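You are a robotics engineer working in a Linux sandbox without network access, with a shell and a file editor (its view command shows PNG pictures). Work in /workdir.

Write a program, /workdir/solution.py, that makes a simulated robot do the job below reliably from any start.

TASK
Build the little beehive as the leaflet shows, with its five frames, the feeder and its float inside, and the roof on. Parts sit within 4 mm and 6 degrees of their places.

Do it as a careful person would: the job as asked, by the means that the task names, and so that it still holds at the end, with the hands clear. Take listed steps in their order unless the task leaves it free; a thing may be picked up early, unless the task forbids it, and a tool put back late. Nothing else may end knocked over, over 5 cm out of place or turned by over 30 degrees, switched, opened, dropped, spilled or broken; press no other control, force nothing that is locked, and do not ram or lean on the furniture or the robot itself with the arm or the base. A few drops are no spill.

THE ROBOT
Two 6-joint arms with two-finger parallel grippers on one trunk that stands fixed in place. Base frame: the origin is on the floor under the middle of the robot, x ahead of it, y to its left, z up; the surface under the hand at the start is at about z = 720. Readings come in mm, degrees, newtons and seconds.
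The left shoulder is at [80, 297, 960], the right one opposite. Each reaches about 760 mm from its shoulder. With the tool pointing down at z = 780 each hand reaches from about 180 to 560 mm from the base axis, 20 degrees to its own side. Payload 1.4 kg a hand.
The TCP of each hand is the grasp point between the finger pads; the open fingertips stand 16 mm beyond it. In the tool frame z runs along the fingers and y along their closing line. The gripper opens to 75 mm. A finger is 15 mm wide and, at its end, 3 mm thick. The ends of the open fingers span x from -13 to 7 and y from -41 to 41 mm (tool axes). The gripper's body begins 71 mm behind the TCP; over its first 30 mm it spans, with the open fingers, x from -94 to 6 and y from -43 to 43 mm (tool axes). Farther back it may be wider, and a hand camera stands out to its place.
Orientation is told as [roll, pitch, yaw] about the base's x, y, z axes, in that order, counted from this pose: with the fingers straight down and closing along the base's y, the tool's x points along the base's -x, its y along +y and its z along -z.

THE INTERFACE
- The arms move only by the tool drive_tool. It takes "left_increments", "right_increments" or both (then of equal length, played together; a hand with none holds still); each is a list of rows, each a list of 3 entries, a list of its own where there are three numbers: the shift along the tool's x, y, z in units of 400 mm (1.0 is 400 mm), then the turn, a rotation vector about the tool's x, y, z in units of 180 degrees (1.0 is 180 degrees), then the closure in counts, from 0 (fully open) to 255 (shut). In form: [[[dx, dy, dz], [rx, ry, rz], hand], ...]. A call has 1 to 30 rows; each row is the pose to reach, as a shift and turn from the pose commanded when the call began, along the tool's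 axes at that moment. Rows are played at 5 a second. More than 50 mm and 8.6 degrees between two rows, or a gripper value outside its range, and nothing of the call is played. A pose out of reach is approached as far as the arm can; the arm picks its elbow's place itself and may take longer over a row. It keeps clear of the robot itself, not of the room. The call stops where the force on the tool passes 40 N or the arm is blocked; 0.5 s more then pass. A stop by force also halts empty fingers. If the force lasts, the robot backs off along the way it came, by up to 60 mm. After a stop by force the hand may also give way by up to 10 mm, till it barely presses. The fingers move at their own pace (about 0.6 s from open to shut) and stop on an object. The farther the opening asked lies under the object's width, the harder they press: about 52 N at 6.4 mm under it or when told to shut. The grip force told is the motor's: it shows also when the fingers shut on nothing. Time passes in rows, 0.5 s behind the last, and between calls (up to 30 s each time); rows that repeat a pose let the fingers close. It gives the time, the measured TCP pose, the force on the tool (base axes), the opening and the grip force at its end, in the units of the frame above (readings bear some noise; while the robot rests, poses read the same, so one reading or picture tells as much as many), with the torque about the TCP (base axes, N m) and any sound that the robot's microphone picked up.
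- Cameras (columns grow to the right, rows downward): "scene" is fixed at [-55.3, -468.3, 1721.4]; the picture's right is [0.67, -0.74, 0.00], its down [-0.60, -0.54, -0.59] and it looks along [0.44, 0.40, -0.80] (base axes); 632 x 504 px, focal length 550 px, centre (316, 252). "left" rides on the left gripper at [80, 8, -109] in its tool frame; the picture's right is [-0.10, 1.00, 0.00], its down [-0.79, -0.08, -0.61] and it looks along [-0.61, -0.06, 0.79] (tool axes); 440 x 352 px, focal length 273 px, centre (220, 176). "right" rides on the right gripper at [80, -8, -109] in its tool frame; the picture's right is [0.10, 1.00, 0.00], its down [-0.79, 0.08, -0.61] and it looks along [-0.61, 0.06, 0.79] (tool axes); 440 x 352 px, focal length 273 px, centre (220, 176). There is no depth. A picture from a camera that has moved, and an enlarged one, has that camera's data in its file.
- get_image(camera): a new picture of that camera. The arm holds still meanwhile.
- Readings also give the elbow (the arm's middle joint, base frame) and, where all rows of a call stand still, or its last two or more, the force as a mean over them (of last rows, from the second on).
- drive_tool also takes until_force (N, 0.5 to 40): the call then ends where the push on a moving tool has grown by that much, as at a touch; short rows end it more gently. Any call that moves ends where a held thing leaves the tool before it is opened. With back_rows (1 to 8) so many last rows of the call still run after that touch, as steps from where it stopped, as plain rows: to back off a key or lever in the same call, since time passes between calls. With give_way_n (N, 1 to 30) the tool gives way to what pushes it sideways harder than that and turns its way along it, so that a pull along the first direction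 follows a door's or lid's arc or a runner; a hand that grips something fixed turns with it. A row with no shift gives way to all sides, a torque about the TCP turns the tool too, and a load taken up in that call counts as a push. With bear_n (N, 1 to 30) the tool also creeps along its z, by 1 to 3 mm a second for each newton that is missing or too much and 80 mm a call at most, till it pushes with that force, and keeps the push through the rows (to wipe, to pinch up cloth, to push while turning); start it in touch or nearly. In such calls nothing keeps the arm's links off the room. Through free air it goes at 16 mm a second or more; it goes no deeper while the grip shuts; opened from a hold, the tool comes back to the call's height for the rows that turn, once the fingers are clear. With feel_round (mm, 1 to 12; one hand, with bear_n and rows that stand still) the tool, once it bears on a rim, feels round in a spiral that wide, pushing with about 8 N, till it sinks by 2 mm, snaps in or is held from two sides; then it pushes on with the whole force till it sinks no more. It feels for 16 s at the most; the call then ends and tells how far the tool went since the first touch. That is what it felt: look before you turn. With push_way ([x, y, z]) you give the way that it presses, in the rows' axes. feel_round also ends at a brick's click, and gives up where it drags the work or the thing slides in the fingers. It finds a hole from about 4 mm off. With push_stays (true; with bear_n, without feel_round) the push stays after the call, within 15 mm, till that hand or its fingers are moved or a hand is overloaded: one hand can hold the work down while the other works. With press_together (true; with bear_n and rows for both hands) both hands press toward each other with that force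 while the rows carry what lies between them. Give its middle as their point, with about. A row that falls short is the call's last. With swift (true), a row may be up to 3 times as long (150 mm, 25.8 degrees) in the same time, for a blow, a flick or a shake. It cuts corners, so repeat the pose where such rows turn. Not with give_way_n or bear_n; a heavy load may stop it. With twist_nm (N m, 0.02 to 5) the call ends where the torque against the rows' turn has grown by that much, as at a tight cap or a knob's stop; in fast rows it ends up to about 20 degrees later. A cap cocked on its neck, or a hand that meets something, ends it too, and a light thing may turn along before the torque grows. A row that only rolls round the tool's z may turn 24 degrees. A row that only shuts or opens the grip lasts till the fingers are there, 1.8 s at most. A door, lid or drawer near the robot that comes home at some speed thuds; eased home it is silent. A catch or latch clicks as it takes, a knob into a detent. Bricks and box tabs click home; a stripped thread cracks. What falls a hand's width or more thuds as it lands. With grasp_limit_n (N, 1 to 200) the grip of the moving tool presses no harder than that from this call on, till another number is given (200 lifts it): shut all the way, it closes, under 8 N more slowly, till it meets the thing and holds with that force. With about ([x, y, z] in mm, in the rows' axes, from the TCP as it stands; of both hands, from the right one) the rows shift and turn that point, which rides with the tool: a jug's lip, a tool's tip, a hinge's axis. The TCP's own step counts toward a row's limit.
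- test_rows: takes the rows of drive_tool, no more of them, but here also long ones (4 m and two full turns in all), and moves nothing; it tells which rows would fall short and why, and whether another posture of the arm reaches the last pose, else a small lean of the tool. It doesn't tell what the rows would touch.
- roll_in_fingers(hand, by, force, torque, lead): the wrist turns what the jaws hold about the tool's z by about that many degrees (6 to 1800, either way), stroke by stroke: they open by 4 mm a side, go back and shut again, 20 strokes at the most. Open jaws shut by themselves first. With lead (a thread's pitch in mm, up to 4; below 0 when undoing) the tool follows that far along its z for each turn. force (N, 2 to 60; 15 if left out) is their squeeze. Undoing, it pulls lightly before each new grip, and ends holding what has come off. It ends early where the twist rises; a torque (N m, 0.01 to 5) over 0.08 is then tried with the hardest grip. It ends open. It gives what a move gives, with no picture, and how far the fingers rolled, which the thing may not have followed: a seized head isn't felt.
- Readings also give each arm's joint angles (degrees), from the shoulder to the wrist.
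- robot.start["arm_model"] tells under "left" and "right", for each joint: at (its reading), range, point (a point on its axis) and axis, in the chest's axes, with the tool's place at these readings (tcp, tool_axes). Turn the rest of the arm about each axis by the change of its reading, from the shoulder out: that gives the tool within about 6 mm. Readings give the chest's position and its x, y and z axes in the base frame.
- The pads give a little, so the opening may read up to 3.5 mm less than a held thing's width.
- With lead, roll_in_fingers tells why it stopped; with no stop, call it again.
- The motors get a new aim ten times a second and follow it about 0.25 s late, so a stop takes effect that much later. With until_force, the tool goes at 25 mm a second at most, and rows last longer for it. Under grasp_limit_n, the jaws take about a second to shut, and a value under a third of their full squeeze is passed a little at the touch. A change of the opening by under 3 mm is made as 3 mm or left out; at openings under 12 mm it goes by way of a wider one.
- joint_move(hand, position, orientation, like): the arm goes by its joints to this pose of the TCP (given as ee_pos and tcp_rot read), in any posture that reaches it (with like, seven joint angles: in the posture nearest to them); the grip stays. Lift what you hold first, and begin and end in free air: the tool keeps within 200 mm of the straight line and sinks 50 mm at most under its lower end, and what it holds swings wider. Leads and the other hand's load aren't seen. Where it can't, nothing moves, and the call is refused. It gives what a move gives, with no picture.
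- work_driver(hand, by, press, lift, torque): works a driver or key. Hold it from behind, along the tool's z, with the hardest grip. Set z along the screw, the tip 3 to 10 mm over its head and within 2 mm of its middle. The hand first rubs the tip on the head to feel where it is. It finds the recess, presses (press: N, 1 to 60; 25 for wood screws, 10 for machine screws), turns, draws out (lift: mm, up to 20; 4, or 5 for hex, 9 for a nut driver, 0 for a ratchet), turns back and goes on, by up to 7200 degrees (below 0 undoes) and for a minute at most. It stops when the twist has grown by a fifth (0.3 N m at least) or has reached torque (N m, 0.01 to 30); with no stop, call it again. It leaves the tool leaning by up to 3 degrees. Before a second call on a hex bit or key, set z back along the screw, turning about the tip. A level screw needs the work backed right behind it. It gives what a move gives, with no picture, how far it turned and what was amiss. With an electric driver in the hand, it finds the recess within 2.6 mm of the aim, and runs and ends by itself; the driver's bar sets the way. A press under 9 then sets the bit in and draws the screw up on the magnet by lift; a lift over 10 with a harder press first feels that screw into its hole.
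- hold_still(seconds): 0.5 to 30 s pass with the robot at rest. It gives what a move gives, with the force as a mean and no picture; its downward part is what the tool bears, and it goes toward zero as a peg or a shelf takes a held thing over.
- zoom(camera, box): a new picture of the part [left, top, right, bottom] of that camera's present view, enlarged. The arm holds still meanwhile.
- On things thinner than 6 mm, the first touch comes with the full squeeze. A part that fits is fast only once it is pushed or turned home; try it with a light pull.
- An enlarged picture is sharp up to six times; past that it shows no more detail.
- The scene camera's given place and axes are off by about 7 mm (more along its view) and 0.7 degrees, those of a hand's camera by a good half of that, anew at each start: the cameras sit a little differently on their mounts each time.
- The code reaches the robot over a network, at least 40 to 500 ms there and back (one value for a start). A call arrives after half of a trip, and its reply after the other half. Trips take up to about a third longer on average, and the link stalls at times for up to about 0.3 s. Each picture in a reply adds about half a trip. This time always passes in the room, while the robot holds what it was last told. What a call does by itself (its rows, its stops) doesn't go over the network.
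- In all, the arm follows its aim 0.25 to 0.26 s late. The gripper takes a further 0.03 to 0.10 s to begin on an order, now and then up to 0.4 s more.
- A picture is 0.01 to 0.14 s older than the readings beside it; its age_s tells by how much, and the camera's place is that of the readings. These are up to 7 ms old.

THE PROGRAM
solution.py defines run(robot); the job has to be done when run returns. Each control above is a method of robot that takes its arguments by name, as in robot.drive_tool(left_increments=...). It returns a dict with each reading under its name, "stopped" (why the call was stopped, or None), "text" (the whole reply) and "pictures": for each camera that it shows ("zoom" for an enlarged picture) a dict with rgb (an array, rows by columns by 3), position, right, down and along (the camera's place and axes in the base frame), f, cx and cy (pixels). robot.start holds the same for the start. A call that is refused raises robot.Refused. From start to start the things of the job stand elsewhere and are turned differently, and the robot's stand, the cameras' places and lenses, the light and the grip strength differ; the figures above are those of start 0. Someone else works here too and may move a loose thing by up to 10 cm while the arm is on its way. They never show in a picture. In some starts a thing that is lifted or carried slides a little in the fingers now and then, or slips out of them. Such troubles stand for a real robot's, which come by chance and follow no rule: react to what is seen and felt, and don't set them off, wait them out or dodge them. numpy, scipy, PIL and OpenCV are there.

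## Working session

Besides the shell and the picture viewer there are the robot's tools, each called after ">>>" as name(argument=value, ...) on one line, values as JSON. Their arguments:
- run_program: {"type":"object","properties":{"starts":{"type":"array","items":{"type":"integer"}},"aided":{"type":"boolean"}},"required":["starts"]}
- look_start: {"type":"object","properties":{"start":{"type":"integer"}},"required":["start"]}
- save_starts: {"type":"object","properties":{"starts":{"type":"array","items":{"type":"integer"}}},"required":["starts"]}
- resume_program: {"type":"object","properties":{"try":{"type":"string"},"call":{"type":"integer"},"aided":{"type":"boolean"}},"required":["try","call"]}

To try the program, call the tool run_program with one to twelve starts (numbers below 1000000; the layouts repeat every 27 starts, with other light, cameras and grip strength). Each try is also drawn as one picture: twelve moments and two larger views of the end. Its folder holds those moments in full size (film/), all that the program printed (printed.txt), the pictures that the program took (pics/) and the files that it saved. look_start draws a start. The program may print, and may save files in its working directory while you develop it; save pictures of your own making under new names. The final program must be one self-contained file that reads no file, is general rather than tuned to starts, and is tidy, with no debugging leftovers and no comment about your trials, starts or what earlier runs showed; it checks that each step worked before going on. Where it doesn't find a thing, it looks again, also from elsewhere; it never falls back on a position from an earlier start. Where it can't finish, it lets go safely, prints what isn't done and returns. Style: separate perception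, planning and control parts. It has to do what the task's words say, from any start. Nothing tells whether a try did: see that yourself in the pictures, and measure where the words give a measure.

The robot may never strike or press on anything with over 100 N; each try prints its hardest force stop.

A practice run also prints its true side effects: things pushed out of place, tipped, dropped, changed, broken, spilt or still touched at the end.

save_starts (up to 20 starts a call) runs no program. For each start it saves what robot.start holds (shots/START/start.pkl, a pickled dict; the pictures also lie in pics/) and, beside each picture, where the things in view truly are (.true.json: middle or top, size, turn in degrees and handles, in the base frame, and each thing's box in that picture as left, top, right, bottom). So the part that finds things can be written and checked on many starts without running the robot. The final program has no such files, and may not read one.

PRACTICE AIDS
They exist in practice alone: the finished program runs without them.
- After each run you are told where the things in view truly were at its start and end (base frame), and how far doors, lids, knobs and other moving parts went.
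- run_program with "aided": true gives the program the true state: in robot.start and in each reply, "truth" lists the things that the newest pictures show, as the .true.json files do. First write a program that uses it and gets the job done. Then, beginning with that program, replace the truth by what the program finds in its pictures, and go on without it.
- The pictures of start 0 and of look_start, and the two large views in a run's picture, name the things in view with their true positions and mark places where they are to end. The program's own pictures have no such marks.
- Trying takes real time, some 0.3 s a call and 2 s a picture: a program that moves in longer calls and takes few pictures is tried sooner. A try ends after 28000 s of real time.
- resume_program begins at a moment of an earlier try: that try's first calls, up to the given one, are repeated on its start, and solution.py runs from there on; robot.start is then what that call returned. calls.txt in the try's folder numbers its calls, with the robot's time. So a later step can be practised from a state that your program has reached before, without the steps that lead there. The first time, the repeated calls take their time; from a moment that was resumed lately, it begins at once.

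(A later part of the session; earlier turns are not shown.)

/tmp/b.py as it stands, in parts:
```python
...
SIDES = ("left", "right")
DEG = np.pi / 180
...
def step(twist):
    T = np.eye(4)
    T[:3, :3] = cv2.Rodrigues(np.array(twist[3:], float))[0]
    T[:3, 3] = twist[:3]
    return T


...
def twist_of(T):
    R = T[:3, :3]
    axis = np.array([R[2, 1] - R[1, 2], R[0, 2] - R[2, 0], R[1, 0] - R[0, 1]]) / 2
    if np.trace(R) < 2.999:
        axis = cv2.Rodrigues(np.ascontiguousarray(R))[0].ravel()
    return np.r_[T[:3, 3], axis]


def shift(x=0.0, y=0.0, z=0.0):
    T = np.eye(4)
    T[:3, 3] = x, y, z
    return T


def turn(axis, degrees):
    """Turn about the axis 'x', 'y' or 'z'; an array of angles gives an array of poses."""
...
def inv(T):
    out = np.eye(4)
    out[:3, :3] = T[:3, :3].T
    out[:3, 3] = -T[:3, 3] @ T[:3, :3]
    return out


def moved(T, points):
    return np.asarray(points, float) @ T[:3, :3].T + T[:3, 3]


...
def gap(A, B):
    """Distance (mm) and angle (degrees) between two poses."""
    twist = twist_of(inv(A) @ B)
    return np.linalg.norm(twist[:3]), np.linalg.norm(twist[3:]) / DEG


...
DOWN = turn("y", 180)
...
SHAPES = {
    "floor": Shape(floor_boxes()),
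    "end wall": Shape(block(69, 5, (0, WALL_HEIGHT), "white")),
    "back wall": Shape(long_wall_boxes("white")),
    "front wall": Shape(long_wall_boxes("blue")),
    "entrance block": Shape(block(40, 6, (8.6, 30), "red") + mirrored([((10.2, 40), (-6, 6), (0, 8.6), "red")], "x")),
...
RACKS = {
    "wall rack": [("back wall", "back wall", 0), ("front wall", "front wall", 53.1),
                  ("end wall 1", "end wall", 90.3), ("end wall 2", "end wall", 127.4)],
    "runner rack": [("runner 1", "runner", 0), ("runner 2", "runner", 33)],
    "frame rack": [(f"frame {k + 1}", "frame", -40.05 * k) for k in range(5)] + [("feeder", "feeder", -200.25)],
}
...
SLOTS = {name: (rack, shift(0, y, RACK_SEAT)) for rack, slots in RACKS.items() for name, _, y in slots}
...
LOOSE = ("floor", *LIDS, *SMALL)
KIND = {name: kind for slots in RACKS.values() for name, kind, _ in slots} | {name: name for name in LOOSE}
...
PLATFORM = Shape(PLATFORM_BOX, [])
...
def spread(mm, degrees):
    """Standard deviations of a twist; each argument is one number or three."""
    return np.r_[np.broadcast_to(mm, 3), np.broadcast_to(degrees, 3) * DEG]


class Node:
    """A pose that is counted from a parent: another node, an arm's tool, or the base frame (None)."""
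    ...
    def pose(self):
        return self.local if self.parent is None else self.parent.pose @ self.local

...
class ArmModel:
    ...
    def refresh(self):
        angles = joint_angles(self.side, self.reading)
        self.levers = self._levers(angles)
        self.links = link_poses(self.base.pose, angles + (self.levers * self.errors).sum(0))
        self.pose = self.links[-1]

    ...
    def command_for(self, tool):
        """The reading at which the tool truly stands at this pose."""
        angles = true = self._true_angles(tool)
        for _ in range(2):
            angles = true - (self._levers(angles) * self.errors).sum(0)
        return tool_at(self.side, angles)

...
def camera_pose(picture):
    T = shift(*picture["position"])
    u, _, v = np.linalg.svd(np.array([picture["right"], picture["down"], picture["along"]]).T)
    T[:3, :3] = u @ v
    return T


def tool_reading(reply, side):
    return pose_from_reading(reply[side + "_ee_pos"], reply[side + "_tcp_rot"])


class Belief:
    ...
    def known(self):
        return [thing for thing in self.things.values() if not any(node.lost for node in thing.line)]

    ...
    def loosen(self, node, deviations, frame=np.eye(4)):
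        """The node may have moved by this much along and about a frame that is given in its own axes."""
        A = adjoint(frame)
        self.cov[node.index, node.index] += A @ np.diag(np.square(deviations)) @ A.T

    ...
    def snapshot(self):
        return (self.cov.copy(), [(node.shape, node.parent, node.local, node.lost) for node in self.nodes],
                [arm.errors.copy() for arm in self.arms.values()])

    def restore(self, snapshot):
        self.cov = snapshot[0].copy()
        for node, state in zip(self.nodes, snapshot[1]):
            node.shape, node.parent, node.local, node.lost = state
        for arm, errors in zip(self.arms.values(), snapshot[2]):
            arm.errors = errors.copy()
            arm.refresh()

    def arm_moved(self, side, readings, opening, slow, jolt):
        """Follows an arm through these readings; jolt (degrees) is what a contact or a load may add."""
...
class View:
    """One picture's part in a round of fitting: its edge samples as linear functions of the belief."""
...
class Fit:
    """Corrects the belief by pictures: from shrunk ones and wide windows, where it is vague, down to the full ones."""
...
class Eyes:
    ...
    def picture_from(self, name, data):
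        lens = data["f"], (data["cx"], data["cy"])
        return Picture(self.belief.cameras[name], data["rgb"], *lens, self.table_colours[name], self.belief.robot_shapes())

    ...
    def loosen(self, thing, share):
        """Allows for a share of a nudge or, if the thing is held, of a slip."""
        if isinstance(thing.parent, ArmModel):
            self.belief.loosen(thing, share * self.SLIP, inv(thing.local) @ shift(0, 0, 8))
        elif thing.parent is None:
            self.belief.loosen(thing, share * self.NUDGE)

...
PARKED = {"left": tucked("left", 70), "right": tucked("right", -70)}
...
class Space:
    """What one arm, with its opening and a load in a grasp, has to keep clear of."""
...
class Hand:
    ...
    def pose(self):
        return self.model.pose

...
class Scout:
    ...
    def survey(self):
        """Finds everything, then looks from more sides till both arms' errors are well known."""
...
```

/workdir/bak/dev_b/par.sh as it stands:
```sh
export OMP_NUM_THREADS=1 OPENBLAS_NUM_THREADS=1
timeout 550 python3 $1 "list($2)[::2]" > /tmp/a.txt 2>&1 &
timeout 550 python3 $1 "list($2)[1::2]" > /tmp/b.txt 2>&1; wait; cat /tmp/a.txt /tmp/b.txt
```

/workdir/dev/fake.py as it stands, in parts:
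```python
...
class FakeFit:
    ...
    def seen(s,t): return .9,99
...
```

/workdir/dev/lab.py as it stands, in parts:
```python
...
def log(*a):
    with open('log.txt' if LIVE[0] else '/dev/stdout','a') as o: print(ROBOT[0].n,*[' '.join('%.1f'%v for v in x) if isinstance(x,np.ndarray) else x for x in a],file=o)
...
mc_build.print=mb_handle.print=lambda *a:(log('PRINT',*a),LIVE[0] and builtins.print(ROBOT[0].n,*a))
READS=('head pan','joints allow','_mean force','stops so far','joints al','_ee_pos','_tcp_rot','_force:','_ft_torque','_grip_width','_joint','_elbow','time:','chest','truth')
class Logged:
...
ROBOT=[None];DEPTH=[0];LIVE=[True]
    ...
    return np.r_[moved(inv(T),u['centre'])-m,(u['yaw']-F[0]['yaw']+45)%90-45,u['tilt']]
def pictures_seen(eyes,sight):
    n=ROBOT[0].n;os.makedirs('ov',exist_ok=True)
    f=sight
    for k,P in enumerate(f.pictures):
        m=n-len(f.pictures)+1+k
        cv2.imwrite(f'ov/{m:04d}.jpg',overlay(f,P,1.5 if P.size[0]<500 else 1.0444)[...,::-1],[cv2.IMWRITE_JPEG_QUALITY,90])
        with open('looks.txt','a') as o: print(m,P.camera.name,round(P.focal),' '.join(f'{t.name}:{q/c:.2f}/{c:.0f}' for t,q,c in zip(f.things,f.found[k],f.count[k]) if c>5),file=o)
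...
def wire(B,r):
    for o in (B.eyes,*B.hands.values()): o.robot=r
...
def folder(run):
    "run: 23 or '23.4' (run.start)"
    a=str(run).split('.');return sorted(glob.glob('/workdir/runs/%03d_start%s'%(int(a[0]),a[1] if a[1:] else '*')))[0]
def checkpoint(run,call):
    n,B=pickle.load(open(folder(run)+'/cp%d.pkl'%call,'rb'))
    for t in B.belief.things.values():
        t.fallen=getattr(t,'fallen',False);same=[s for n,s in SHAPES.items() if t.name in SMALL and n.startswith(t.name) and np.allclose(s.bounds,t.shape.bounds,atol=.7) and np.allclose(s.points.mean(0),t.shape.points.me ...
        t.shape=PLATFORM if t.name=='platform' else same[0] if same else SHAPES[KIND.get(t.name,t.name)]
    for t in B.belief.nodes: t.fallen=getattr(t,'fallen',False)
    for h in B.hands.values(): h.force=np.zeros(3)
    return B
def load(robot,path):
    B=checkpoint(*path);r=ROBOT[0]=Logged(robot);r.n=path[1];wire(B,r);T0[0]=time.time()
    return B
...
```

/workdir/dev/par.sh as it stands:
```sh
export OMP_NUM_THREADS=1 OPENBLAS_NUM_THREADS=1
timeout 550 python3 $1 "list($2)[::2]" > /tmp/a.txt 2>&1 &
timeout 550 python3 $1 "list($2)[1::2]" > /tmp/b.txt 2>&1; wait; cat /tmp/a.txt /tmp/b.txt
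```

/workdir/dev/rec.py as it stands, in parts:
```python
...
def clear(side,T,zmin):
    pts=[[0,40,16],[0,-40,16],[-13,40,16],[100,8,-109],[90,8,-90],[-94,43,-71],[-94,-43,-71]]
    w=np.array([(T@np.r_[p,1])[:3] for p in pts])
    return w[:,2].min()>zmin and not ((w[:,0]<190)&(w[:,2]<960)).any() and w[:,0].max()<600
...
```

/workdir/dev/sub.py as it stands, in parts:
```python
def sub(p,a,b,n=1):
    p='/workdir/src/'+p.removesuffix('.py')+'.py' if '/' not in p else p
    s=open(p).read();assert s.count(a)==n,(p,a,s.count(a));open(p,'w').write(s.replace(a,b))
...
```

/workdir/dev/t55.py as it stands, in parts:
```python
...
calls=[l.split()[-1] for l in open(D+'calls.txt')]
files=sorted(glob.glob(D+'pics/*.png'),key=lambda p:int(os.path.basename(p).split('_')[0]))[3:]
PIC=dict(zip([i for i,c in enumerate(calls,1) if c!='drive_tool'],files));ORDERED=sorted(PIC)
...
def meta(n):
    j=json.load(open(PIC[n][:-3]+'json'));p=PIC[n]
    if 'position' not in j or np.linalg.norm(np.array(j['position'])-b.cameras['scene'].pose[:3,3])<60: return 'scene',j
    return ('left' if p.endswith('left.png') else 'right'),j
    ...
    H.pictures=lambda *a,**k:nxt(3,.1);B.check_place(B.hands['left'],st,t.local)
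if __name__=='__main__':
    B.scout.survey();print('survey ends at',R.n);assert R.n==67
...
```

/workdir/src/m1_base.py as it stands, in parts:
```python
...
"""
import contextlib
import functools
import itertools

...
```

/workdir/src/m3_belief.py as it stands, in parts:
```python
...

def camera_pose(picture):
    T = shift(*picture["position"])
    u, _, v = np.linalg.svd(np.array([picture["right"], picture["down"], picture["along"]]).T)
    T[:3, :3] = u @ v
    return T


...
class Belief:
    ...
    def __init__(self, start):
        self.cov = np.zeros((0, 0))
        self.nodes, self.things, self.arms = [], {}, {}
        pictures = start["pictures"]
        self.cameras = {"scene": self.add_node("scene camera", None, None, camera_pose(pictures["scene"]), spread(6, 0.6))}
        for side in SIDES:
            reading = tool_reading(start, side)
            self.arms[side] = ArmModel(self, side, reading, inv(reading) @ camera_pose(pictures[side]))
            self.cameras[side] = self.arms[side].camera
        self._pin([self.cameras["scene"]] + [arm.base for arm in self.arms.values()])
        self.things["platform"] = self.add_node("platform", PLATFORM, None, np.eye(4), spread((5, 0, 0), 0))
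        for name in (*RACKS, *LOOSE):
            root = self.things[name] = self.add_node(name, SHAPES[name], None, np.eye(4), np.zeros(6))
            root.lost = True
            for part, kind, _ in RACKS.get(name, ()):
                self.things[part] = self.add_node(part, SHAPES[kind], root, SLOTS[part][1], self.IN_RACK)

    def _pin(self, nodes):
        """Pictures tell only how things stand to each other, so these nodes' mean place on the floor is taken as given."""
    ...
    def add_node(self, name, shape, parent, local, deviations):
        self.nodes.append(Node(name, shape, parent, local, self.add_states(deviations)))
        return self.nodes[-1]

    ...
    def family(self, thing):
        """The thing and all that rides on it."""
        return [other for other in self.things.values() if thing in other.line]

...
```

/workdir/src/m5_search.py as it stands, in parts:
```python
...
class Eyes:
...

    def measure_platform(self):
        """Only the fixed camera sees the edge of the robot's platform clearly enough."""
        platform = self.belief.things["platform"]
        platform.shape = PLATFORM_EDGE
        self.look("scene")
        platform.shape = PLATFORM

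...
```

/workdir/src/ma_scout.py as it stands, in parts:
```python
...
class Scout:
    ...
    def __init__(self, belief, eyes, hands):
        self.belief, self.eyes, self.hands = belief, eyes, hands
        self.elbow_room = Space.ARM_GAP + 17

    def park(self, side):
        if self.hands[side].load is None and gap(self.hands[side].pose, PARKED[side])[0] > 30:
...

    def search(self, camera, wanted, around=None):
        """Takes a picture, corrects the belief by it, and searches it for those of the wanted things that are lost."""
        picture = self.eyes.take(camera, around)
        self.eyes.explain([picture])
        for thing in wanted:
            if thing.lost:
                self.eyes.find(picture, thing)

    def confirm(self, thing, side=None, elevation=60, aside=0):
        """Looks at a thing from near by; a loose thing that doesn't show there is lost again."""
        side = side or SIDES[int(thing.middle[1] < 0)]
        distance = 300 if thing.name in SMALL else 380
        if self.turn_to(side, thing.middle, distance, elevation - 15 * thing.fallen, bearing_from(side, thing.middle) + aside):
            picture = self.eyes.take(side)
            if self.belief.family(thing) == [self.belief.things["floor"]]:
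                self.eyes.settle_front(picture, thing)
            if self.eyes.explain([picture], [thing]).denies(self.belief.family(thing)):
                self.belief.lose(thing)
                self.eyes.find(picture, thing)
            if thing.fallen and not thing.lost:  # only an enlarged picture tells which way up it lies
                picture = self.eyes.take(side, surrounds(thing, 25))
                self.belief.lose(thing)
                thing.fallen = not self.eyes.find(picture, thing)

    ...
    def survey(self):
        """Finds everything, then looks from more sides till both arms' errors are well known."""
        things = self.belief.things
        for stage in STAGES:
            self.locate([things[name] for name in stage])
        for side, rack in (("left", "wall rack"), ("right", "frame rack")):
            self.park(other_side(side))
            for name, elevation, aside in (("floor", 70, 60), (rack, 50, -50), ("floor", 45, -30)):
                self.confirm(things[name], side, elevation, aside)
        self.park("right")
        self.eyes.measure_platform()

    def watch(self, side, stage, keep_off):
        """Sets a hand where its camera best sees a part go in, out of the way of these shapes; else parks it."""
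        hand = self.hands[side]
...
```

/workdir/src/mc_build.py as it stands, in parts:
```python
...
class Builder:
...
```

```bash
cd /workdir/dev; export OMP_NUM_THREADS=1; mkdir -p /tmp/sv; cat > resurvey.py <<'E'
"resurvey.py '[RUN.START,...]': replays a try's survey from its pictures; saves the belief and the pictures with their readings"
from lab import *
import json
LIVE[0]=False;R=ROBOT[0]=type('R',(),{'n':0})
S0=[pickle.load(open(f'/workdir/shots/{k}/start.pkl','rb')) for k in range(0,26,3)]
MOUNT={}
for c in SIDES:
    Ms=[inv(tool_reading(s,c))@camera_pose(s['pictures'][c]) for s in S0];MOUNT[c]=Ms[0]@step(np.mean([twist_of(inv(Ms[0])@M) for M in Ms],0))
def read(p): return {**json.load(open(p[:-3]+'json')),'rgb':cv2.imread(p)[...,::-1].copy()}
def resurvey(run):
    D=folder(run)+'/';start={'pictures':{c:read(D+f'pics/000_{c}.png') for c in ('scene',*SIDES)}}
    for c in SIDES:
        T=camera_pose(start['pictures'][c])@inv(MOUNT[c]);Q=(T@inv(DOWN))[:3,:3]
        start[c+'_ee_pos']=T[:3,3];start[c+'_tcp_rot']=np.array([np.arctan2(Q[2,1],Q[2,2]),-np.arcsin(Q[2,0]),np.arctan2(Q[1,0],Q[0,0])])/DEG
    B=Builder(type('Rb',(),{'start':start,'Refused':Exception}));b=B.belief;eyes=B.eyes;prior=b.snapshot();album=[]
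    files=sorted(glob.glob(D+'pics/*.png'),key=lambda p:int(os.path.basename(p).split('_')[0]))[3:];R.n=0
    def cam(p):
        c=p.split('_')[-1][:-4]
        if c!='zoom': return c
        pos=np.array(json.load(open(p[:-3]+'json'))['position']);return min(b.cameras,key=lambda k:np.linalg.norm(b.cameras[k].pose[:3,3]-pos))
    def take(name,around=None):
        p=files[R.n];assert cam(p)==name,(run,R.n,name,p);R.n+=1;j=read(p)
        if name!='scene': b.arm_moved(name,[camera_pose(j)@inv(b.arms[name].mount)],75.,False,0.)
        P=eyes.picture_from(name,j);album.append((name,p,{s:b.arms[s].reading for s in SIDES}));return P
    def park(side):
        if gap(b.arms[side].pose,PARKED[side])[0]>30: b.arm_moved(side,[b.arms[side].command_for(PARKED[side])],75.,False,0.)
    eyes.take=take;B.scout.park=park;B.scout.turn_to=lambda side,*a,**k:cam(files[R.n])==side
    try: B.scout.survey()
    except Exception as e: print(run,'out of step',repr(e)[:100]);return
    del eyes.take,B.scout.park,B.scout.turn_to;wire(B,None)
    pickle.dump((B,prior,album),open(f'/tmp/sv/{run}.pkl','wb'));print(run,'ok',R.n,flush=True)
if __name__=='__main__':
    import builtins;builtins.log=lambda *a:None
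    for run in eval(sys.argv[1]): resurvey(run)
E
time python3 resurvey.py "['66.1042']"
time bash par.sh resurvey.py "['66.%d'%k for k in range(1036,1048) if k!=1042]+['65.%d'%k for k in range(1024,1036)]+['64.%d'%k for k in range(1012,1024)]"
```

```text
66.1042 ok 30
66.1036 ok 22
66.1038 ok 26
66.1040 out of step AssertionError(('66.1040', 3, 'scene', '/workdir/runs/066_start1040/pics/012_left.png'))
66.1043 ok 19
66.1045 ok 31
66.1047 ok 20
65.1025 ok 21
65.1027 ok 22
65.1029 ok 37
65.1031 ok 34
65.1033 ok 32
65.1035 ok 28
64.1013 ok 33
64.1015 ok 28
64.1017 ok 23
64.1019 ok 22
64.1021 ok 26
64.1023 ok 19
66.1037 ok 29
66.1039 ok 28
66.1041 ok 32
66.1044 ok 23
66.1046 ok 22
65.1024 ok 25
65.1026 ok 26
65.1028 ok 23
65.1030 ok 31
65.1032 ok 33
65.1034 ok 45
64.1012 ok 31
64.1014 ok 27
64.1016 ok 30
64.1018 ok 34
64.1020 ok 21
64.1022 ok 27
real	0m21.571s
user	0m21.336s
sys	0m0.236s

real	4m18.451s
user	7m40.468s
sys	0m7.132s
```

```bash
cd /workdir/dev; export OMP_NUM_THREADS=1; cat > t57.py <<'E'
from resurvey import *
import copy
class PastCamera:
    def __init__(self, arm):
        self.arm, self.reading = arm, arm.reading
    def _node(self):
        arm = copy.copy(self.arm)
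        arm.reading, arm.errors = self.reading, arm.errors * [[1], [1], [1], [0]]
        arm.refresh()
        return Node(arm.camera.name, None, arm, arm.camera.local, arm.camera.index)
    @property
    def pose(self): return self._node().pose
    def jacobian(self, size): return self._node().jacobian(size)
def get(run):
    B,prior,album=pickle.load(open(f'/tmp/sv/{run}.pkl','rb'));b=B.belief;P=[];now={s:b.arms[s].reading for s in SIDES}
    for t in b.things.values(): t.shape=PLATFORM if t.name=='platform' else SHAPES[KIND.get(t.name,t.name)]
    for name,p,rs in album:
        for s in SIDES: b.arms[s].reading=rs[s];b.arms[s].refresh()
        pic=B.eyes.picture_from(name,read(p));pic.who=name
        if name!='scene': pic.camera=PastCamera(b.arms[name])
        P.append(pic)
    for s in SIDES: b.arms[s].reading=now[s];b.arms[s].refresh()
    return B,prior,P
def tally(b,P):
    K=b.known();out=[]
    for p in P:
        v=View(b,p,K,1.)
        out.append([x.sum() for x in v.tally(np.zeros(len(v.D)),len(K))] if len(v.A)>=6 else [0,0])
    return np.array(out,float)
def relation(b):
    "each arm's true tool at fixed readings, counted from the floor"
    out=[]
    for s,y in (('left',120),('right',-120)):
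        a=copy.copy(b.arms[s]);a.errors=a.errors*[[1],[1],[1],[0]];a.reading=shift(400,y,830)@DOWN;a.refresh();out.append(moved(inv(b.things['floor'].pose),a.pose[:3,3]))
    return np.array(out)
def review(b,prior,P,share=1.):
    cov=b.cov;b.cov=prior[0]*share**2
    for t in b.known():
        if t.parent is None and t.name!='platform': b.loosen(t,spread((10,10,0),(0,0,.1 if t.name in RACKS else 2))*share+Eyes.LEVEL)
    f=Fit(b,P);b.cov=cov;return f
if __name__=='__main__':
    import builtins;builtins.log=lambda *a:None
    for run in eval(sys.argv[1]):
        if not os.path.exists(f'/tmp/sv/{run}.pkl'): continue
        B,prior,P=get(run);b=B.belief;t0=tally(b,P);r0=relation(b);c=time.process_time();review(b,prior,P);c=time.process_time()-c;t1=tally(b,P)
        print(run,len(P),'before %.3f after %.3f'%(t0[:,0].sum()/t0[:,1].sum(),t1[:,0].sum()/t1[:,1].sum()),'shift',np.linalg.norm(relation(b)-r0,axis=1).round(1),'%.0f s'%c,flush=True)
E
time python3 t57.py "['66.1042','66.1036']"
```

```text
66.1042 30 before 0.688 after 0.786 shift [20.1  4.3] 14 s
66.1036 22 before 0.838 after 0.840 shift [2.2 3.7] 11 s
real	0m28.990s
user	0m28.336s
sys	0m0.640s
```

```bash
cd /workdir/dev; export OMP_NUM_THREADS=1; time bash par.sh t57.py "['66.%d'%k for k in range(1036,1048)]+['65.%d'%k for k in range(1024,1036)]+['64.%d'%k for k in range(1012,1024)]" | sort
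```

```text
64.1012 31 before 0.823 after 0.828 shift [2.2 3.2] 20 s
64.1013 33 before 0.818 after 0.824 shift [2.5 1.3] 23 s
64.1014 27 before 0.833 after 0.838 shift [0.5 1.7] 16 s
64.1015 28 before 0.819 after 0.825 shift [2.8 0.5] 15 s
64.1016 30 before 0.831 after 0.840 shift [2.3 1.5] 15 s
64.1017 23 before 0.827 after 0.833 shift [2.9 2. ] 11 s
64.1018 34 before 0.816 after 0.820 shift [1.1 1.5] 18 s
64.1019 22 before 0.824 after 0.834 shift [0.9 1.1] 12 s
64.1020 21 before 0.825 after 0.831 shift [0.8 3.1] 11 s
64.1021 26 before 0.811 after 0.819 shift [0.9 4.7] 13 s
64.1022 27 before 0.845 after 0.849 shift [1.2 1.9] 13 s
64.1023 19 before 0.827 after 0.839 shift [4.2 8.3] 9 s
65.1024 25 before 0.833 after 0.843 shift [0.6 5.6] 12 s
65.1025 21 before 0.840 after 0.848 shift [1.3 5.4] 10 s
65.1026 26 before 0.846 after 0.853 shift [1.8 3.1] 12 s
65.1027 22 before 0.824 after 0.836 shift [2.7 5. ] 11 s
65.1028 23 before 0.832 after 0.840 shift [1.2 3.5] 9 s
65.1029 37 before 0.825 after 0.830 shift [0.9 1.7] 21 s
65.1030 31 before 0.823 after 0.831 shift [1.1 3.8] 14 s
65.1031 34 before 0.793 after 0.802 shift [0.5 2.4] 17 s
65.1032 33 before 0.824 after 0.828 shift [1.4 3.1] 18 s
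65.1033 32 before 0.839 after 0.844 shift [0.9 2.1] 17 s
65.1034 45 before 0.816 after 0.820 shift [0.8 1.5] 32 s
65.1035 28 before 0.851 after 0.859 shift [1.3 4.3] 11 s
66.1036 22 before 0.838 after 0.840 shift [2.2 3.7] 11 s
66.1037 29 before 0.852 after 0.856 shift [1.8 3.5] 13 s
66.1038 26 before 0.834 after 0.840 shift [1.7 1.1] 13 s
66.1039 28 before 0.844 after 0.847 shift [1.5 1.8] 13 s
66.1041 32 before 0.826 after 0.834 shift [1.6 3.8] 20 s
66.1042 30 before 0.688 after 0.786 shift [20.1  4.3] 13 s
66.1043 19 before 0.847 after 0.849 shift [1.7 2.2] 9 s
66.1044 23 before 0.847 after 0.855 shift [1.6 1.7] 10 s
66.1045 31 before 0.836 after 0.844 shift [2.2 1.2] 16 s
66.1046 22 before 0.842 after 0.847 shift [0.8 3.7] 11 s
66.1047 20 before 0.830 after 0.838 shift [0.8 2.8] 8 s
real	4m49.054s
user	9m16.255s
sys	0m10.028s
```

```bash
cd /workdir/dev; export OMP_NUM_THREADS=1; cat > t58.py <<'E'
from t57 import *
import builtins;builtins.log=lambda *a:None
G=checkpoint('67.1042',250).belief
READ=[shift(400,0,800)@DOWN,shift(390,150,785)@turn('x',26)@DOWN,shift(400,100,830)@turn('y',-40)@DOWN,shift(350,-100,830)@turn('z',60)@DOWN]
def tools(b):
    out=[]
    for r in READ:
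        pair=[]
        for s in SIDES:
            a=copy.copy(b.arms[s]);a.errors=a.errors*[[1],[1],[1],[0]];a.reading=r if s=='left' else shift(400,0,850)@DOWN;a.refresh();pair.append(a.pose)
        out.append(moved(inv(pair[1]),pair[0][:3,3]))
    return np.array(out)
def rep(tag,b,P):
    t=tally(b,P);print(tag,'%.3f'%(t[:,0].sum()/t[:,1].sum()),'left-right vs good',np.linalg.norm(tools(b)-tools(G),axis=1).round(1),'mounts',*[tw(inv(G.arms[s].camera.local)@b.arms[s].camera.local).round(1) for s in SIDES],flush=True);print('   ',' '.join('%s%.2f'%(p.who[0],a/max(c,1)) for p,(a,c) in zip(P,t)))
print('067 survey',np.linalg.norm(tools(checkpoint('67.1042',68).belief)-tools(G),axis=1).round(1))
B,prior,P=get('66.1042');b=B.belief;rep('pass 1',b,P);s0=b.snapshot()
for share in (1.,.4):
    b.restore(s0)
    for k in range(3): review(b,prior,P,share);rep(f'share {share} review {k}',b,P)
# from the first guesses of the cameras and arms, the things staying as found
b.restore(s0)
for n,st in zip(b.nodes,prior[1]):
    if n.shape is None or n.parent is not None: n.local=st[2]
for a,e in zip(b.arms.values(),prior[2]): a.errors=e.copy();a.refresh()
for k in range(2): review(b,prior,P);rep('from prior',b,P)
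E
time python3 t58.py
```

```text
067 survey [6.7 5.7 4.8 7.3]
pass 1 0.688 left-right vs good [21.7 19.  18.5 23.9] mounts [-0.3 -0.8 -0.2 -0.1 -0.   0. ] [-0.2 -0.2  1.9 -0.1  0.2 -0.2]
    s0.74 r0.78 l0.72 l0.75 r0.78 l0.62 r0.76 l0.38 l0.44 s0.74 r0.84 l0.69 l0.73 l0.73 s0.73 l0.75 r0.77 r0.80 l0.74 r0.78 l0.42 l0.58 r0.70 l0.63 l0.72 l0.43 r0.68 r0.79 r0.75 s0.75
share 1.0 review 0 0.786 left-right vs good [4.6 6.3 4.4 3.3] mounts [-0.6  0.4 -1.6 -0.   0.   0.1] [ 0.1 -0.1 -0.5 -0.2  0.1 -0.3]
    s0.87 r0.77 l0.77 l0.80 r0.77 l0.57 r0.72 l0.74 l0.80 s0.87 r0.87 l0.69 l0.75 l0.83 s0.87 l0.77 r0.76 r0.79 l0.72 r0.74 l0.76 l0.73 r0.81 l0.76 l0.75 l0.83 r0.74 r0.83 r0.85 s0.87
share 1.0 review 1 0.786 left-right vs good [4.6 6.5 4.6 3.3] mounts [-0.7  0.6 -1.8 -0.   0.   0.1] [-0.   0.  -0.6 -0.2  0.2 -0.3]
    s0.87 r0.77 l0.77 l0.79 r0.77 l0.57 r0.72 l0.73 l0.80 s0.87 r0.86 l0.69 l0.75 l0.83 s0.87 l0.78 r0.76 r0.79 l0.72 r0.74 l0.76 l0.72 r0.81 l0.76 l0.75 l0.82 r0.74 r0.84 r0.86 s0.86
share 1.0 review 2 0.786 left-right vs good [4.5 6.5 4.6 3.3] mounts [-0.7  0.6 -1.9 -0.   0.   0.1] [ 0.   0.2 -0.7 -0.2  0.2 -0.3]
    s0.86 r0.78 l0.77 l0.79 r0.77 l0.58 r0.72 l0.74 l0.79 s0.86 r0.87 l0.69 l0.75 l0.83 s0.86 l0.77 r0.76 r0.79 l0.72 r0.73 l0.76 l0.72 r0.81 l0.77 l0.75 l0.83 r0.74 r0.83 r0.86 s0.86
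share 0.4 review 0 0.786 left-right vs good [4.5 6.  4.1 3.2] mounts [-0.6  0.1 -1.2 -0.  -0.   0. ] [ 0.1 -0.1 -0.4 -0.2  0.2 -0.3]
    s0.87 r0.77 l0.77 l0.80 r0.76 l0.57 r0.72 l0.74 l0.80 s0.87 r0.86 l0.70 l0.76 l0.83 s0.87 l0.78 r0.76 r0.79 l0.72 r0.74 l0.77 l0.72 r0.82 l0.75 l0.76 l0.82 r0.73 r0.83 r0.86 s0.87
share 0.4 review 1 0.786 left-right vs good [4.5 6.  4.1 3.2] mounts [-0.6  0.4 -1.6 -0.  -0.   0.1] [ 0.1  0.2 -0.7 -0.2  0.2 -0.3]
    s0.87 r0.78 l0.77 l0.80 r0.77 l0.57 r0.72 l0.74 l0.80 s0.87 r0.86 l0.69 l0.75 l0.83 s0.87 l0.77 r0.76 r0.79 l0.72 r0.72 l0.76 l0.72 r0.81 l0.76 l0.75 l0.83 r0.74 r0.83 r0.86 s0.87
share 0.4 review 2 0.785 left-right vs good [4.7 6.2 4.4 3.5] mounts [-0.6  0.5 -1.8 -0.   0.   0.1] [ 0.1  0.1 -0.7 -0.3  0.2 -0.3]
    s0.87 r0.78 l0.77 l0.80 r0.77 l0.58 r0.72 l0.74 l0.80 s0.87 r0.86 l0.70 l0.75 l0.83 s0.87 l0.78 r0.77 r0.78 l0.72 r0.73 l0.76 l0.72 r0.81 l0.75 l0.75 l0.83 r0.74 r0.83 r0.85 s0.87
from prior 0.785 left-right vs good [4.5 6.2 4.3 3.2] mounts [-0.7  0.5 -1.6 -0.   0.   0. ] [-0.   0.1 -0.7 -0.3  0.2 -0.2]
    s0.87 r0.78 l0.77 l0.80 r0.77 l0.57 r0.72 l0.73 l0.80 s0.87 r0.86 l0.69 l0.75 l0.83 s0.86 l0.78 r0.76 r0.79 l0.72 r0.74 l0.76 l0.72 r0.81 l0.77 l0.75 l0.82 r0.74 r0.84 r0.85 s0.86
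from prior 0.787 left-right vs good [4.5 6.4 4.5 3.3] mounts [-0.7  0.5 -1.8 -0.   0.   0.1] [-0.   0.1 -0.7 -0.2  0.2 -0.2]
    s0.87 r0.77 l0.78 l0.80 r0.77 l0.57 r0.72 l0.74 l0.79 s0.87 r0.86 l0.69 l0.75 l0.83 s0.87 l0.78 r0.76 r0.79 l0.72 r0.74 l0.76 l0.72 r0.81 l0.76 l0.75 l0.83 r0.74 r0.84 r0.86 s0.86
real	1m54.529s
user	1m52.826s
sys	0m1.652s
```

```bash
cd /workdir; cat dev/sub.py; diff -rq src bak/src_s | grep -v pycache; python3 - <<'E'
import re
def sub(f,a,b):
    p='/workdir/src/'+f;s=open(p).read();assert s.count(a)==1,(f,a,s.count(a));open(p,'w').write(s.replace(a,b))
sub('m1_base.py','import contextlib\n','import contextlib\nimport copy\n')
sub('m3_belief.py','''def camera_pose(picture):
''','''class PastCamera:
    """A hand's camera at an earlier reading of its arm, by what is now believed of that arm's lasting errors."""

    def __init__(self, arm):
        self.arm, self.reading = arm, arm.reading

    def _node(self):
        arm = copy.copy(self.arm)
        arm.reading, arm.errors = self.reading, arm.errors * [[1], [1], [1], [0]]
        arm.refresh()
        return Node(arm.camera.name, None, arm, arm.camera.local, arm.camera.index)

    @property
    def pose(self):
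        return self._node().pose

    def jacobian(self, size):
        return self._node().jacobian(size)


def camera_pose(picture):
''')
sub('m3_belief.py','''                self.things[part] = self.add_node(part, SHAPES[kind], root, SLOTS[part][1], self.IN_RACK)
''','''                self.things[part] = self.add_node(part, SHAPES[kind], root, SLOTS[part][1], self.IN_RACK)
        self.first_cov = self.cov.copy()
''')
sub('m5_search.py','''    def measure_platform(self):
''','''    def review(self, pictures):
        """Fits many pictures anew and all at once, so that they outvote a false match in an early one; that holds if it is clearly better."""
        belief, before = self.belief, self.belief.snapshot()
        belief.cov = np.zeros_like(belief.cov)
        as_it_is = Fit(belief, pictures).seen(belief.known())[0]
        belief.cov = belief.first_cov.copy()
        for name in (*RACKS, *LOOSE):
            belief.loosen(belief.things[name], spread((10, 10, 0), (0, 0, 0.1 if name in RACKS else 2)) + self.LEVEL)
        anew = Fit(belief, pictures).seen(belief.known())[0]
        log("review", "%.3f %.3f" % (as_it_is, anew))
        if anew > as_it_is + 0.025:
            belief.cov = before[0]
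        else:
            belief.restore(before)

    def measure_platform(self):
''')
sub('ma_scout.py','''        self.elbow_room = Space.ARM_GAP + 17
''','''        self.elbow_room = Space.ARM_GAP + 17
        self.album = []  # the pictures that the survey reviews
''')
sub('ma_scout.py','''    def search(self, camera, wanted, around=None):
        """Takes a picture, corrects the belief by it, and searches it for those of the wanted things that are lost."""
        picture = self.eyes.take(camera, around)
''','''    def _take(self, camera):
        """A picture, of which the album gets a copy."""
        picture = self.eyes.take(camera)
        self.album.append(copy.copy(picture))
        if camera in SIDES:
            self.album[-1].camera = PastCamera(self.belief.arms[camera])
        return picture

    def search(self, camera, wanted):
        """Takes a picture, corrects the belief by it, and searches it for those of the wanted things that are lost."""
        picture = self._take(camera)
''')
sub('ma_scout.py','''            picture = self.eyes.take(side)
            if self.belief.family(thing) ==''','''            picture = self._take(side)
            if self.belief.family(thing) ==''')
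sub('ma_scout.py','''        self.park("right")
        self.eyes.measure_platform()
''','''        self.park("right")
        self.eyes.review(self.album)
        self.album.clear()
        self.eyes.measure_platform()
''')
E
grep -n "\.search(" src/*.py dev/fake.py; sed -n 60,100p dev/fake.py
```

```text
def sub(p,a,b,n=1):
    p='/workdir/src/'+p.removesuffix('.py')+'.py' if '/' not in p else p
    s=open(p).read();assert s.count(a)==n,(p,a,s.count(a));open(p,'w').write(s.replace(a,b))
def cut(p,a,b,new):
    "replace from marker a up to marker b (None: end)"
    p='/workdir/src/'+p.removesuffix('.py')+'.py' if '/' not in p else p
    s=open(p).read();i=s.index(a);j=len(s) if b is None else s.index(b,i);open(p,'w').write(s[:i]+new+s[j:])
src/ma_scout.py:88:                self.search(camera, unsure)
        R=(last@inv(DOWN))[:3,:3];rpy=np.array([np.arctan2(R[2,1],R[2,2]),-np.arcsin(R[2,0]),np.arctan2(R[1,0],R[0,0])])/DEG
        return {side+'_ee_pos':last[:3,3],side+'_tcp_rot':rpy,side+'_grip_width':want,side+'_force':[0,0,0],'stopped':None,'text':''}
    def hit(s,k,v):
        if k=='backdrop/load' and s.step in('roof','crown board') and v>-25: return
        if s.step.startswith('runner') and 'wall/hand' in k and v>-3.6: return
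        key=(k,s.step,*[f.name for f in traceback.extract_stack() if 'src' in f.filename][-5:-2]);s.hits[key]=min(s.hits.get(key,0),round(float(v)))
def choose(s,p,t,g,least=0): s.belief.put(t,*g[0]);return True,True
Eyes.take=lambda *a,**k:None;Eyes.explain=lambda *a,**k:FakeFit();Eyes.choose=choose
_grasp=Handler.grasp
def grasp(s,hand,thing,tool,grips): hand.robot.plan_w=grips.width;_grasp(s,hand,thing,tool,grips);hand.robot.plan_w=0
Handler.grasp=grasp
def setup(seed):
    LIVE[0]=False;st=list(LAY)[seed%len(LAY)] if seed not in LAY else seed
    r=ROBOT[0]=Fake(pickle.load(open(f'/workdir/shots/{st}/start.pkl','rb')));B=r.B=Builder(r);r.plan_w=0;r.step=''
    fs=sorted(glob.glob('/workdir/runs/02[34]_start%d/cp*.pkl'%st),key=lambda f:int(f.split('cp')[-1][:-4]));old=pickle.load(open(fs[1],'rb'))[1].belief
    for k in SIDES:
        a=B.belief.arms[k];a.errors=old.arms[k].errors;a.base.local=old.arms[k].base.local;r.cmd[k]=a.reading=B.hands[k].command=a.command_for(PARKED[k]);a.refresh()
    return B,r,lay_out(B.belief,seed)
def job(seed,verbose=False):
    B,r,XY=setup(seed);out=[];t0=time.time();b=B.belief
    def lg(*a):
        if verbose and a[0] not in('reach','align','pushed','down','in hand','placed'): log(*a)
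        if a[0] in('PRINT','aside') or a[0]=='site' and a[1]>1: out.append('%s[%s]'%(r.step[:7],' '.join(str(x.round().astype(int)) if isinstance(x,np.ndarray) else str(x) for x in a[a[0]=='PRINT':] if x is not None and not isinstance(x,list))))
    builtins.log=lg;mc_build.print=mb_handle.print=lambda *a:lg('PRINT',*a);ok='ok'
    for s in STEPS:
        r.step=s.name
        try: B.do(s)
        except Trouble as e: wire(B,None);pickle.dump(B,open(f'/tmp/fail{seed}.pkl','wb'));ok='FAIL %s %s'%(s.name,np.r_[b.things[s.name].pose[:2,3],yaw_of(b.things[s.name].pose)].round());break
    out=[o for k,o in enumerate(out) if o not in out[:k]]
    print(seed,ok,'%d,%d'%XY,'%.0fs'%(time.time()-t0),r.n,*(out if ok!='ok' or verbose or r.hits or 'all' in sys.argv else [o for o in out if 'site' not in o and 'aside ' not in o]),r.hits or '',flush=True)
    return B
if __name__=='__main__':
    for seed in eval(sys.argv[1]): job(seed,'v' in sys.argv)
```

```bash
cd /workdir; ls; ls src bak | head -100; cmp solution.py bak/built_064.py && echo same; diff -r bak/src_s src | head -200
```

```text
bak
dev
pics
runs
shots
solution.py
src
start0
tools_montage.py
v
bak:
__pycache__
audited.py
built_029.py
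built_053.py
built_056.py
built_062.py
built_064.py
dev_b
src_a
src_b
src_c
src_d
src_e
src_f
src_g
src_h
src_i
src_j
src_k
src_l
src_m
src_n
src_o
src_p
src_q
src_r
src_s
stub_last.py

src:
__pycache__
m1_base.py
m2_shapes.py
m3_belief.py
m4_track.py
m5_search.py
m5b_fallen.py
m6_plan.py
m7_steps.py
m8_site.py
m8b_rescue.py
m9_hand.py
ma_scout.py
mb_handle.py
mc_build.py
same
diff -r bak/src_s/m1_base.py src/m1_base.py
6a7
> import copy
diff -r bak/src_s/m3_belief.py src/m3_belief.py
100a101,120
> class PastCamera:
>     """A hand's camera at an earlier reading of its arm, by what is now believed of that arm's lasting errors."""
> 
>     def __init__(self, arm):
>         self.arm, self.reading = arm, arm.reading
> 
>     def _node(self):
>         arm = copy.copy(self.arm)
>         arm.reading, arm.errors = self.reading, arm.errors * [[1], [1], [1], [0]]
>         arm.refresh()
>         return Node(arm.camera.name, None, arm, arm.camera.local, arm.camera.index)
> 
>     @property
>     def pose(self):
>         return self._node().pose
> 
>     def jacobian(self, size):
>         return self._node().jacobian(size)
> 
> 
130a151
>         self.first_cov = self.cov.copy()
diff -r bak/src_s/m5_search.py src/m5_search.py
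228a229,243
>     def review(self, pictures):
>         """Fits many pictures anew and all at once, so that they outvote a false match in an early one; that holds if it is clearly better."""
>         belief, before = self.belief, self.belief.snapshot()
>         belief.cov = np.zeros_like(belief.cov)
>         as_it_is = Fit(belief, pictures).seen(belief.known())[0]
>         belief.cov = belief.first_cov.copy()
>         for name in (*RACKS, *LOOSE):
>             belief.loosen(belief.things[name], spread((10, 10, 0), (0, 0, 0.1 if name in RACKS else 2)) + self.LEVEL)
>         anew = Fit(belief, pictures).seen(belief.known())[0]
>         log("review", "%.3f %.3f" % (as_it_is, anew))
>         if anew > as_it_is + 0.025:
>             belief.cov = before[0]
>         else:
>             belief.restore(before)
> 
diff -r bak/src_s/ma_scout.py src/ma_scout.py
18a19
>         self.album = []  # the pictures that the survey reviews
45c46,54
<     def search(self, camera, wanted, around=None):
---
>     def _take(self, camera):
>         """A picture, of which the album gets a copy."""
>         picture = self.eyes.take(camera)
>         self.album.append(copy.copy(picture))
>         if camera in SIDES:
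>             self.album[-1].camera = PastCamera(self.belief.arms[camera])
>         return picture
> 
>     def search(self, camera, wanted):
47c56
<         picture = self.eyes.take(camera, around)
---
>         picture = self._take(camera)
58c67
<             picture = self.eyes.take(side)
---
>             picture = self._take(side)
123a133,134
>         self.eyes.review(self.album)
>         self.album.clear()
```

```bash
cd /workdir; cat dev/resurvey.py; cat dev/par.sh
```

```text
"resurvey.py '[RUN.START,...]': replays a try's survey from its pictures; saves the belief and the pictures with their readings"
from lab import *
import json
LIVE[0]=False;R=ROBOT[0]=type('R',(),{'n':0})
S0=[pickle.load(open(f'/workdir/shots/{k}/start.pkl','rb')) for k in range(0,26,3)]
MOUNT={}
for c in SIDES:
    Ms=[inv(tool_reading(s,c))@camera_pose(s['pictures'][c]) for s in S0];MOUNT[c]=Ms[0]@step(np.mean([twist_of(inv(Ms[0])@M) for M in Ms],0))
def read(p): return {**json.load(open(p[:-3]+'json')),'rgb':cv2.imread(p)[...,::-1].copy()}
def resurvey(run):
    D=folder(run)+'/';start={'pictures':{c:read(D+f'pics/000_{c}.png') for c in ('scene',*SIDES)}}
    for c in SIDES:
        T=camera_pose(start['pictures'][c])@inv(MOUNT[c]);Q=(T@inv(DOWN))[:3,:3]
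        start[c+'_ee_pos']=T[:3,3];start[c+'_tcp_rot']=np.array([np.arctan2(Q[2,1],Q[2,2]),-np.arcsin(Q[2,0]),np.arctan2(Q[1,0],Q[0,0])])/DEG
    B=Builder(type('Rb',(),{'start':start,'Refused':Exception}));b=B.belief;eyes=B.eyes;prior=b.snapshot();album=[]
    files=sorted(glob.glob(D+'pics/*.png'),key=lambda p:int(os.path.basename(p).split('_')[0]))[3:];R.n=0
    def cam(p):
        c=p.split('_')[-1][:-4]
        if c!='zoom': return c
        pos=np.array(json.load(open(p[:-3]+'json'))['position']);return min(b.cameras,key=lambda k:np.linalg.norm(b.cameras[k].pose[:3,3]-pos))
    def take(name,around=None):
        p=files[R.n];assert cam(p)==name,(run,R.n,name,p);R.n+=1;j=read(p)
        if name!='scene': b.arm_moved(name,[camera_pose(j)@inv(b.arms[name].mount)],75.,False,0.)
        P=eyes.picture_from(name,j);album.append((name,p,{s:b.arms[s].reading for s in SIDES}));return P
    def park(side):
        if gap(b.arms[side].pose,PARKED[side])[0]>30: b.arm_moved(side,[b.arms[side].command_for(PARKED[side])],75.,False,0.)
    eyes.take=take;B.scout.park=park;B.scout.turn_to=lambda side,*a,**k:cam(files[R.n])==side
    try: B.scout.survey()
    except Exception as e: print(run,'out of step',repr(e)[:100]);return
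    del eyes.take,B.scout.park,B.scout.turn_to;wire(B,None)
    pickle.dump((B,prior,album),open(f'/tmp/sv/{run}.pkl','wb'));print(run,'ok',R.n,flush=True)
if __name__=='__main__':
    import builtins;builtins.log=lambda *a:None
    for run in eval(sys.argv[1]): resurvey(run)
export OMP_NUM_THREADS=1 OPENBLAS_NUM_THREADS=1
timeout 550 python3 $1 "list($2)[::2]" > /tmp/a.txt 2>&1 &
timeout 550 python3 $1 "list($2)[1::2]" > /tmp/b.txt 2>&1; wait; cat /tmp/a.txt /tmp/b.txt
```

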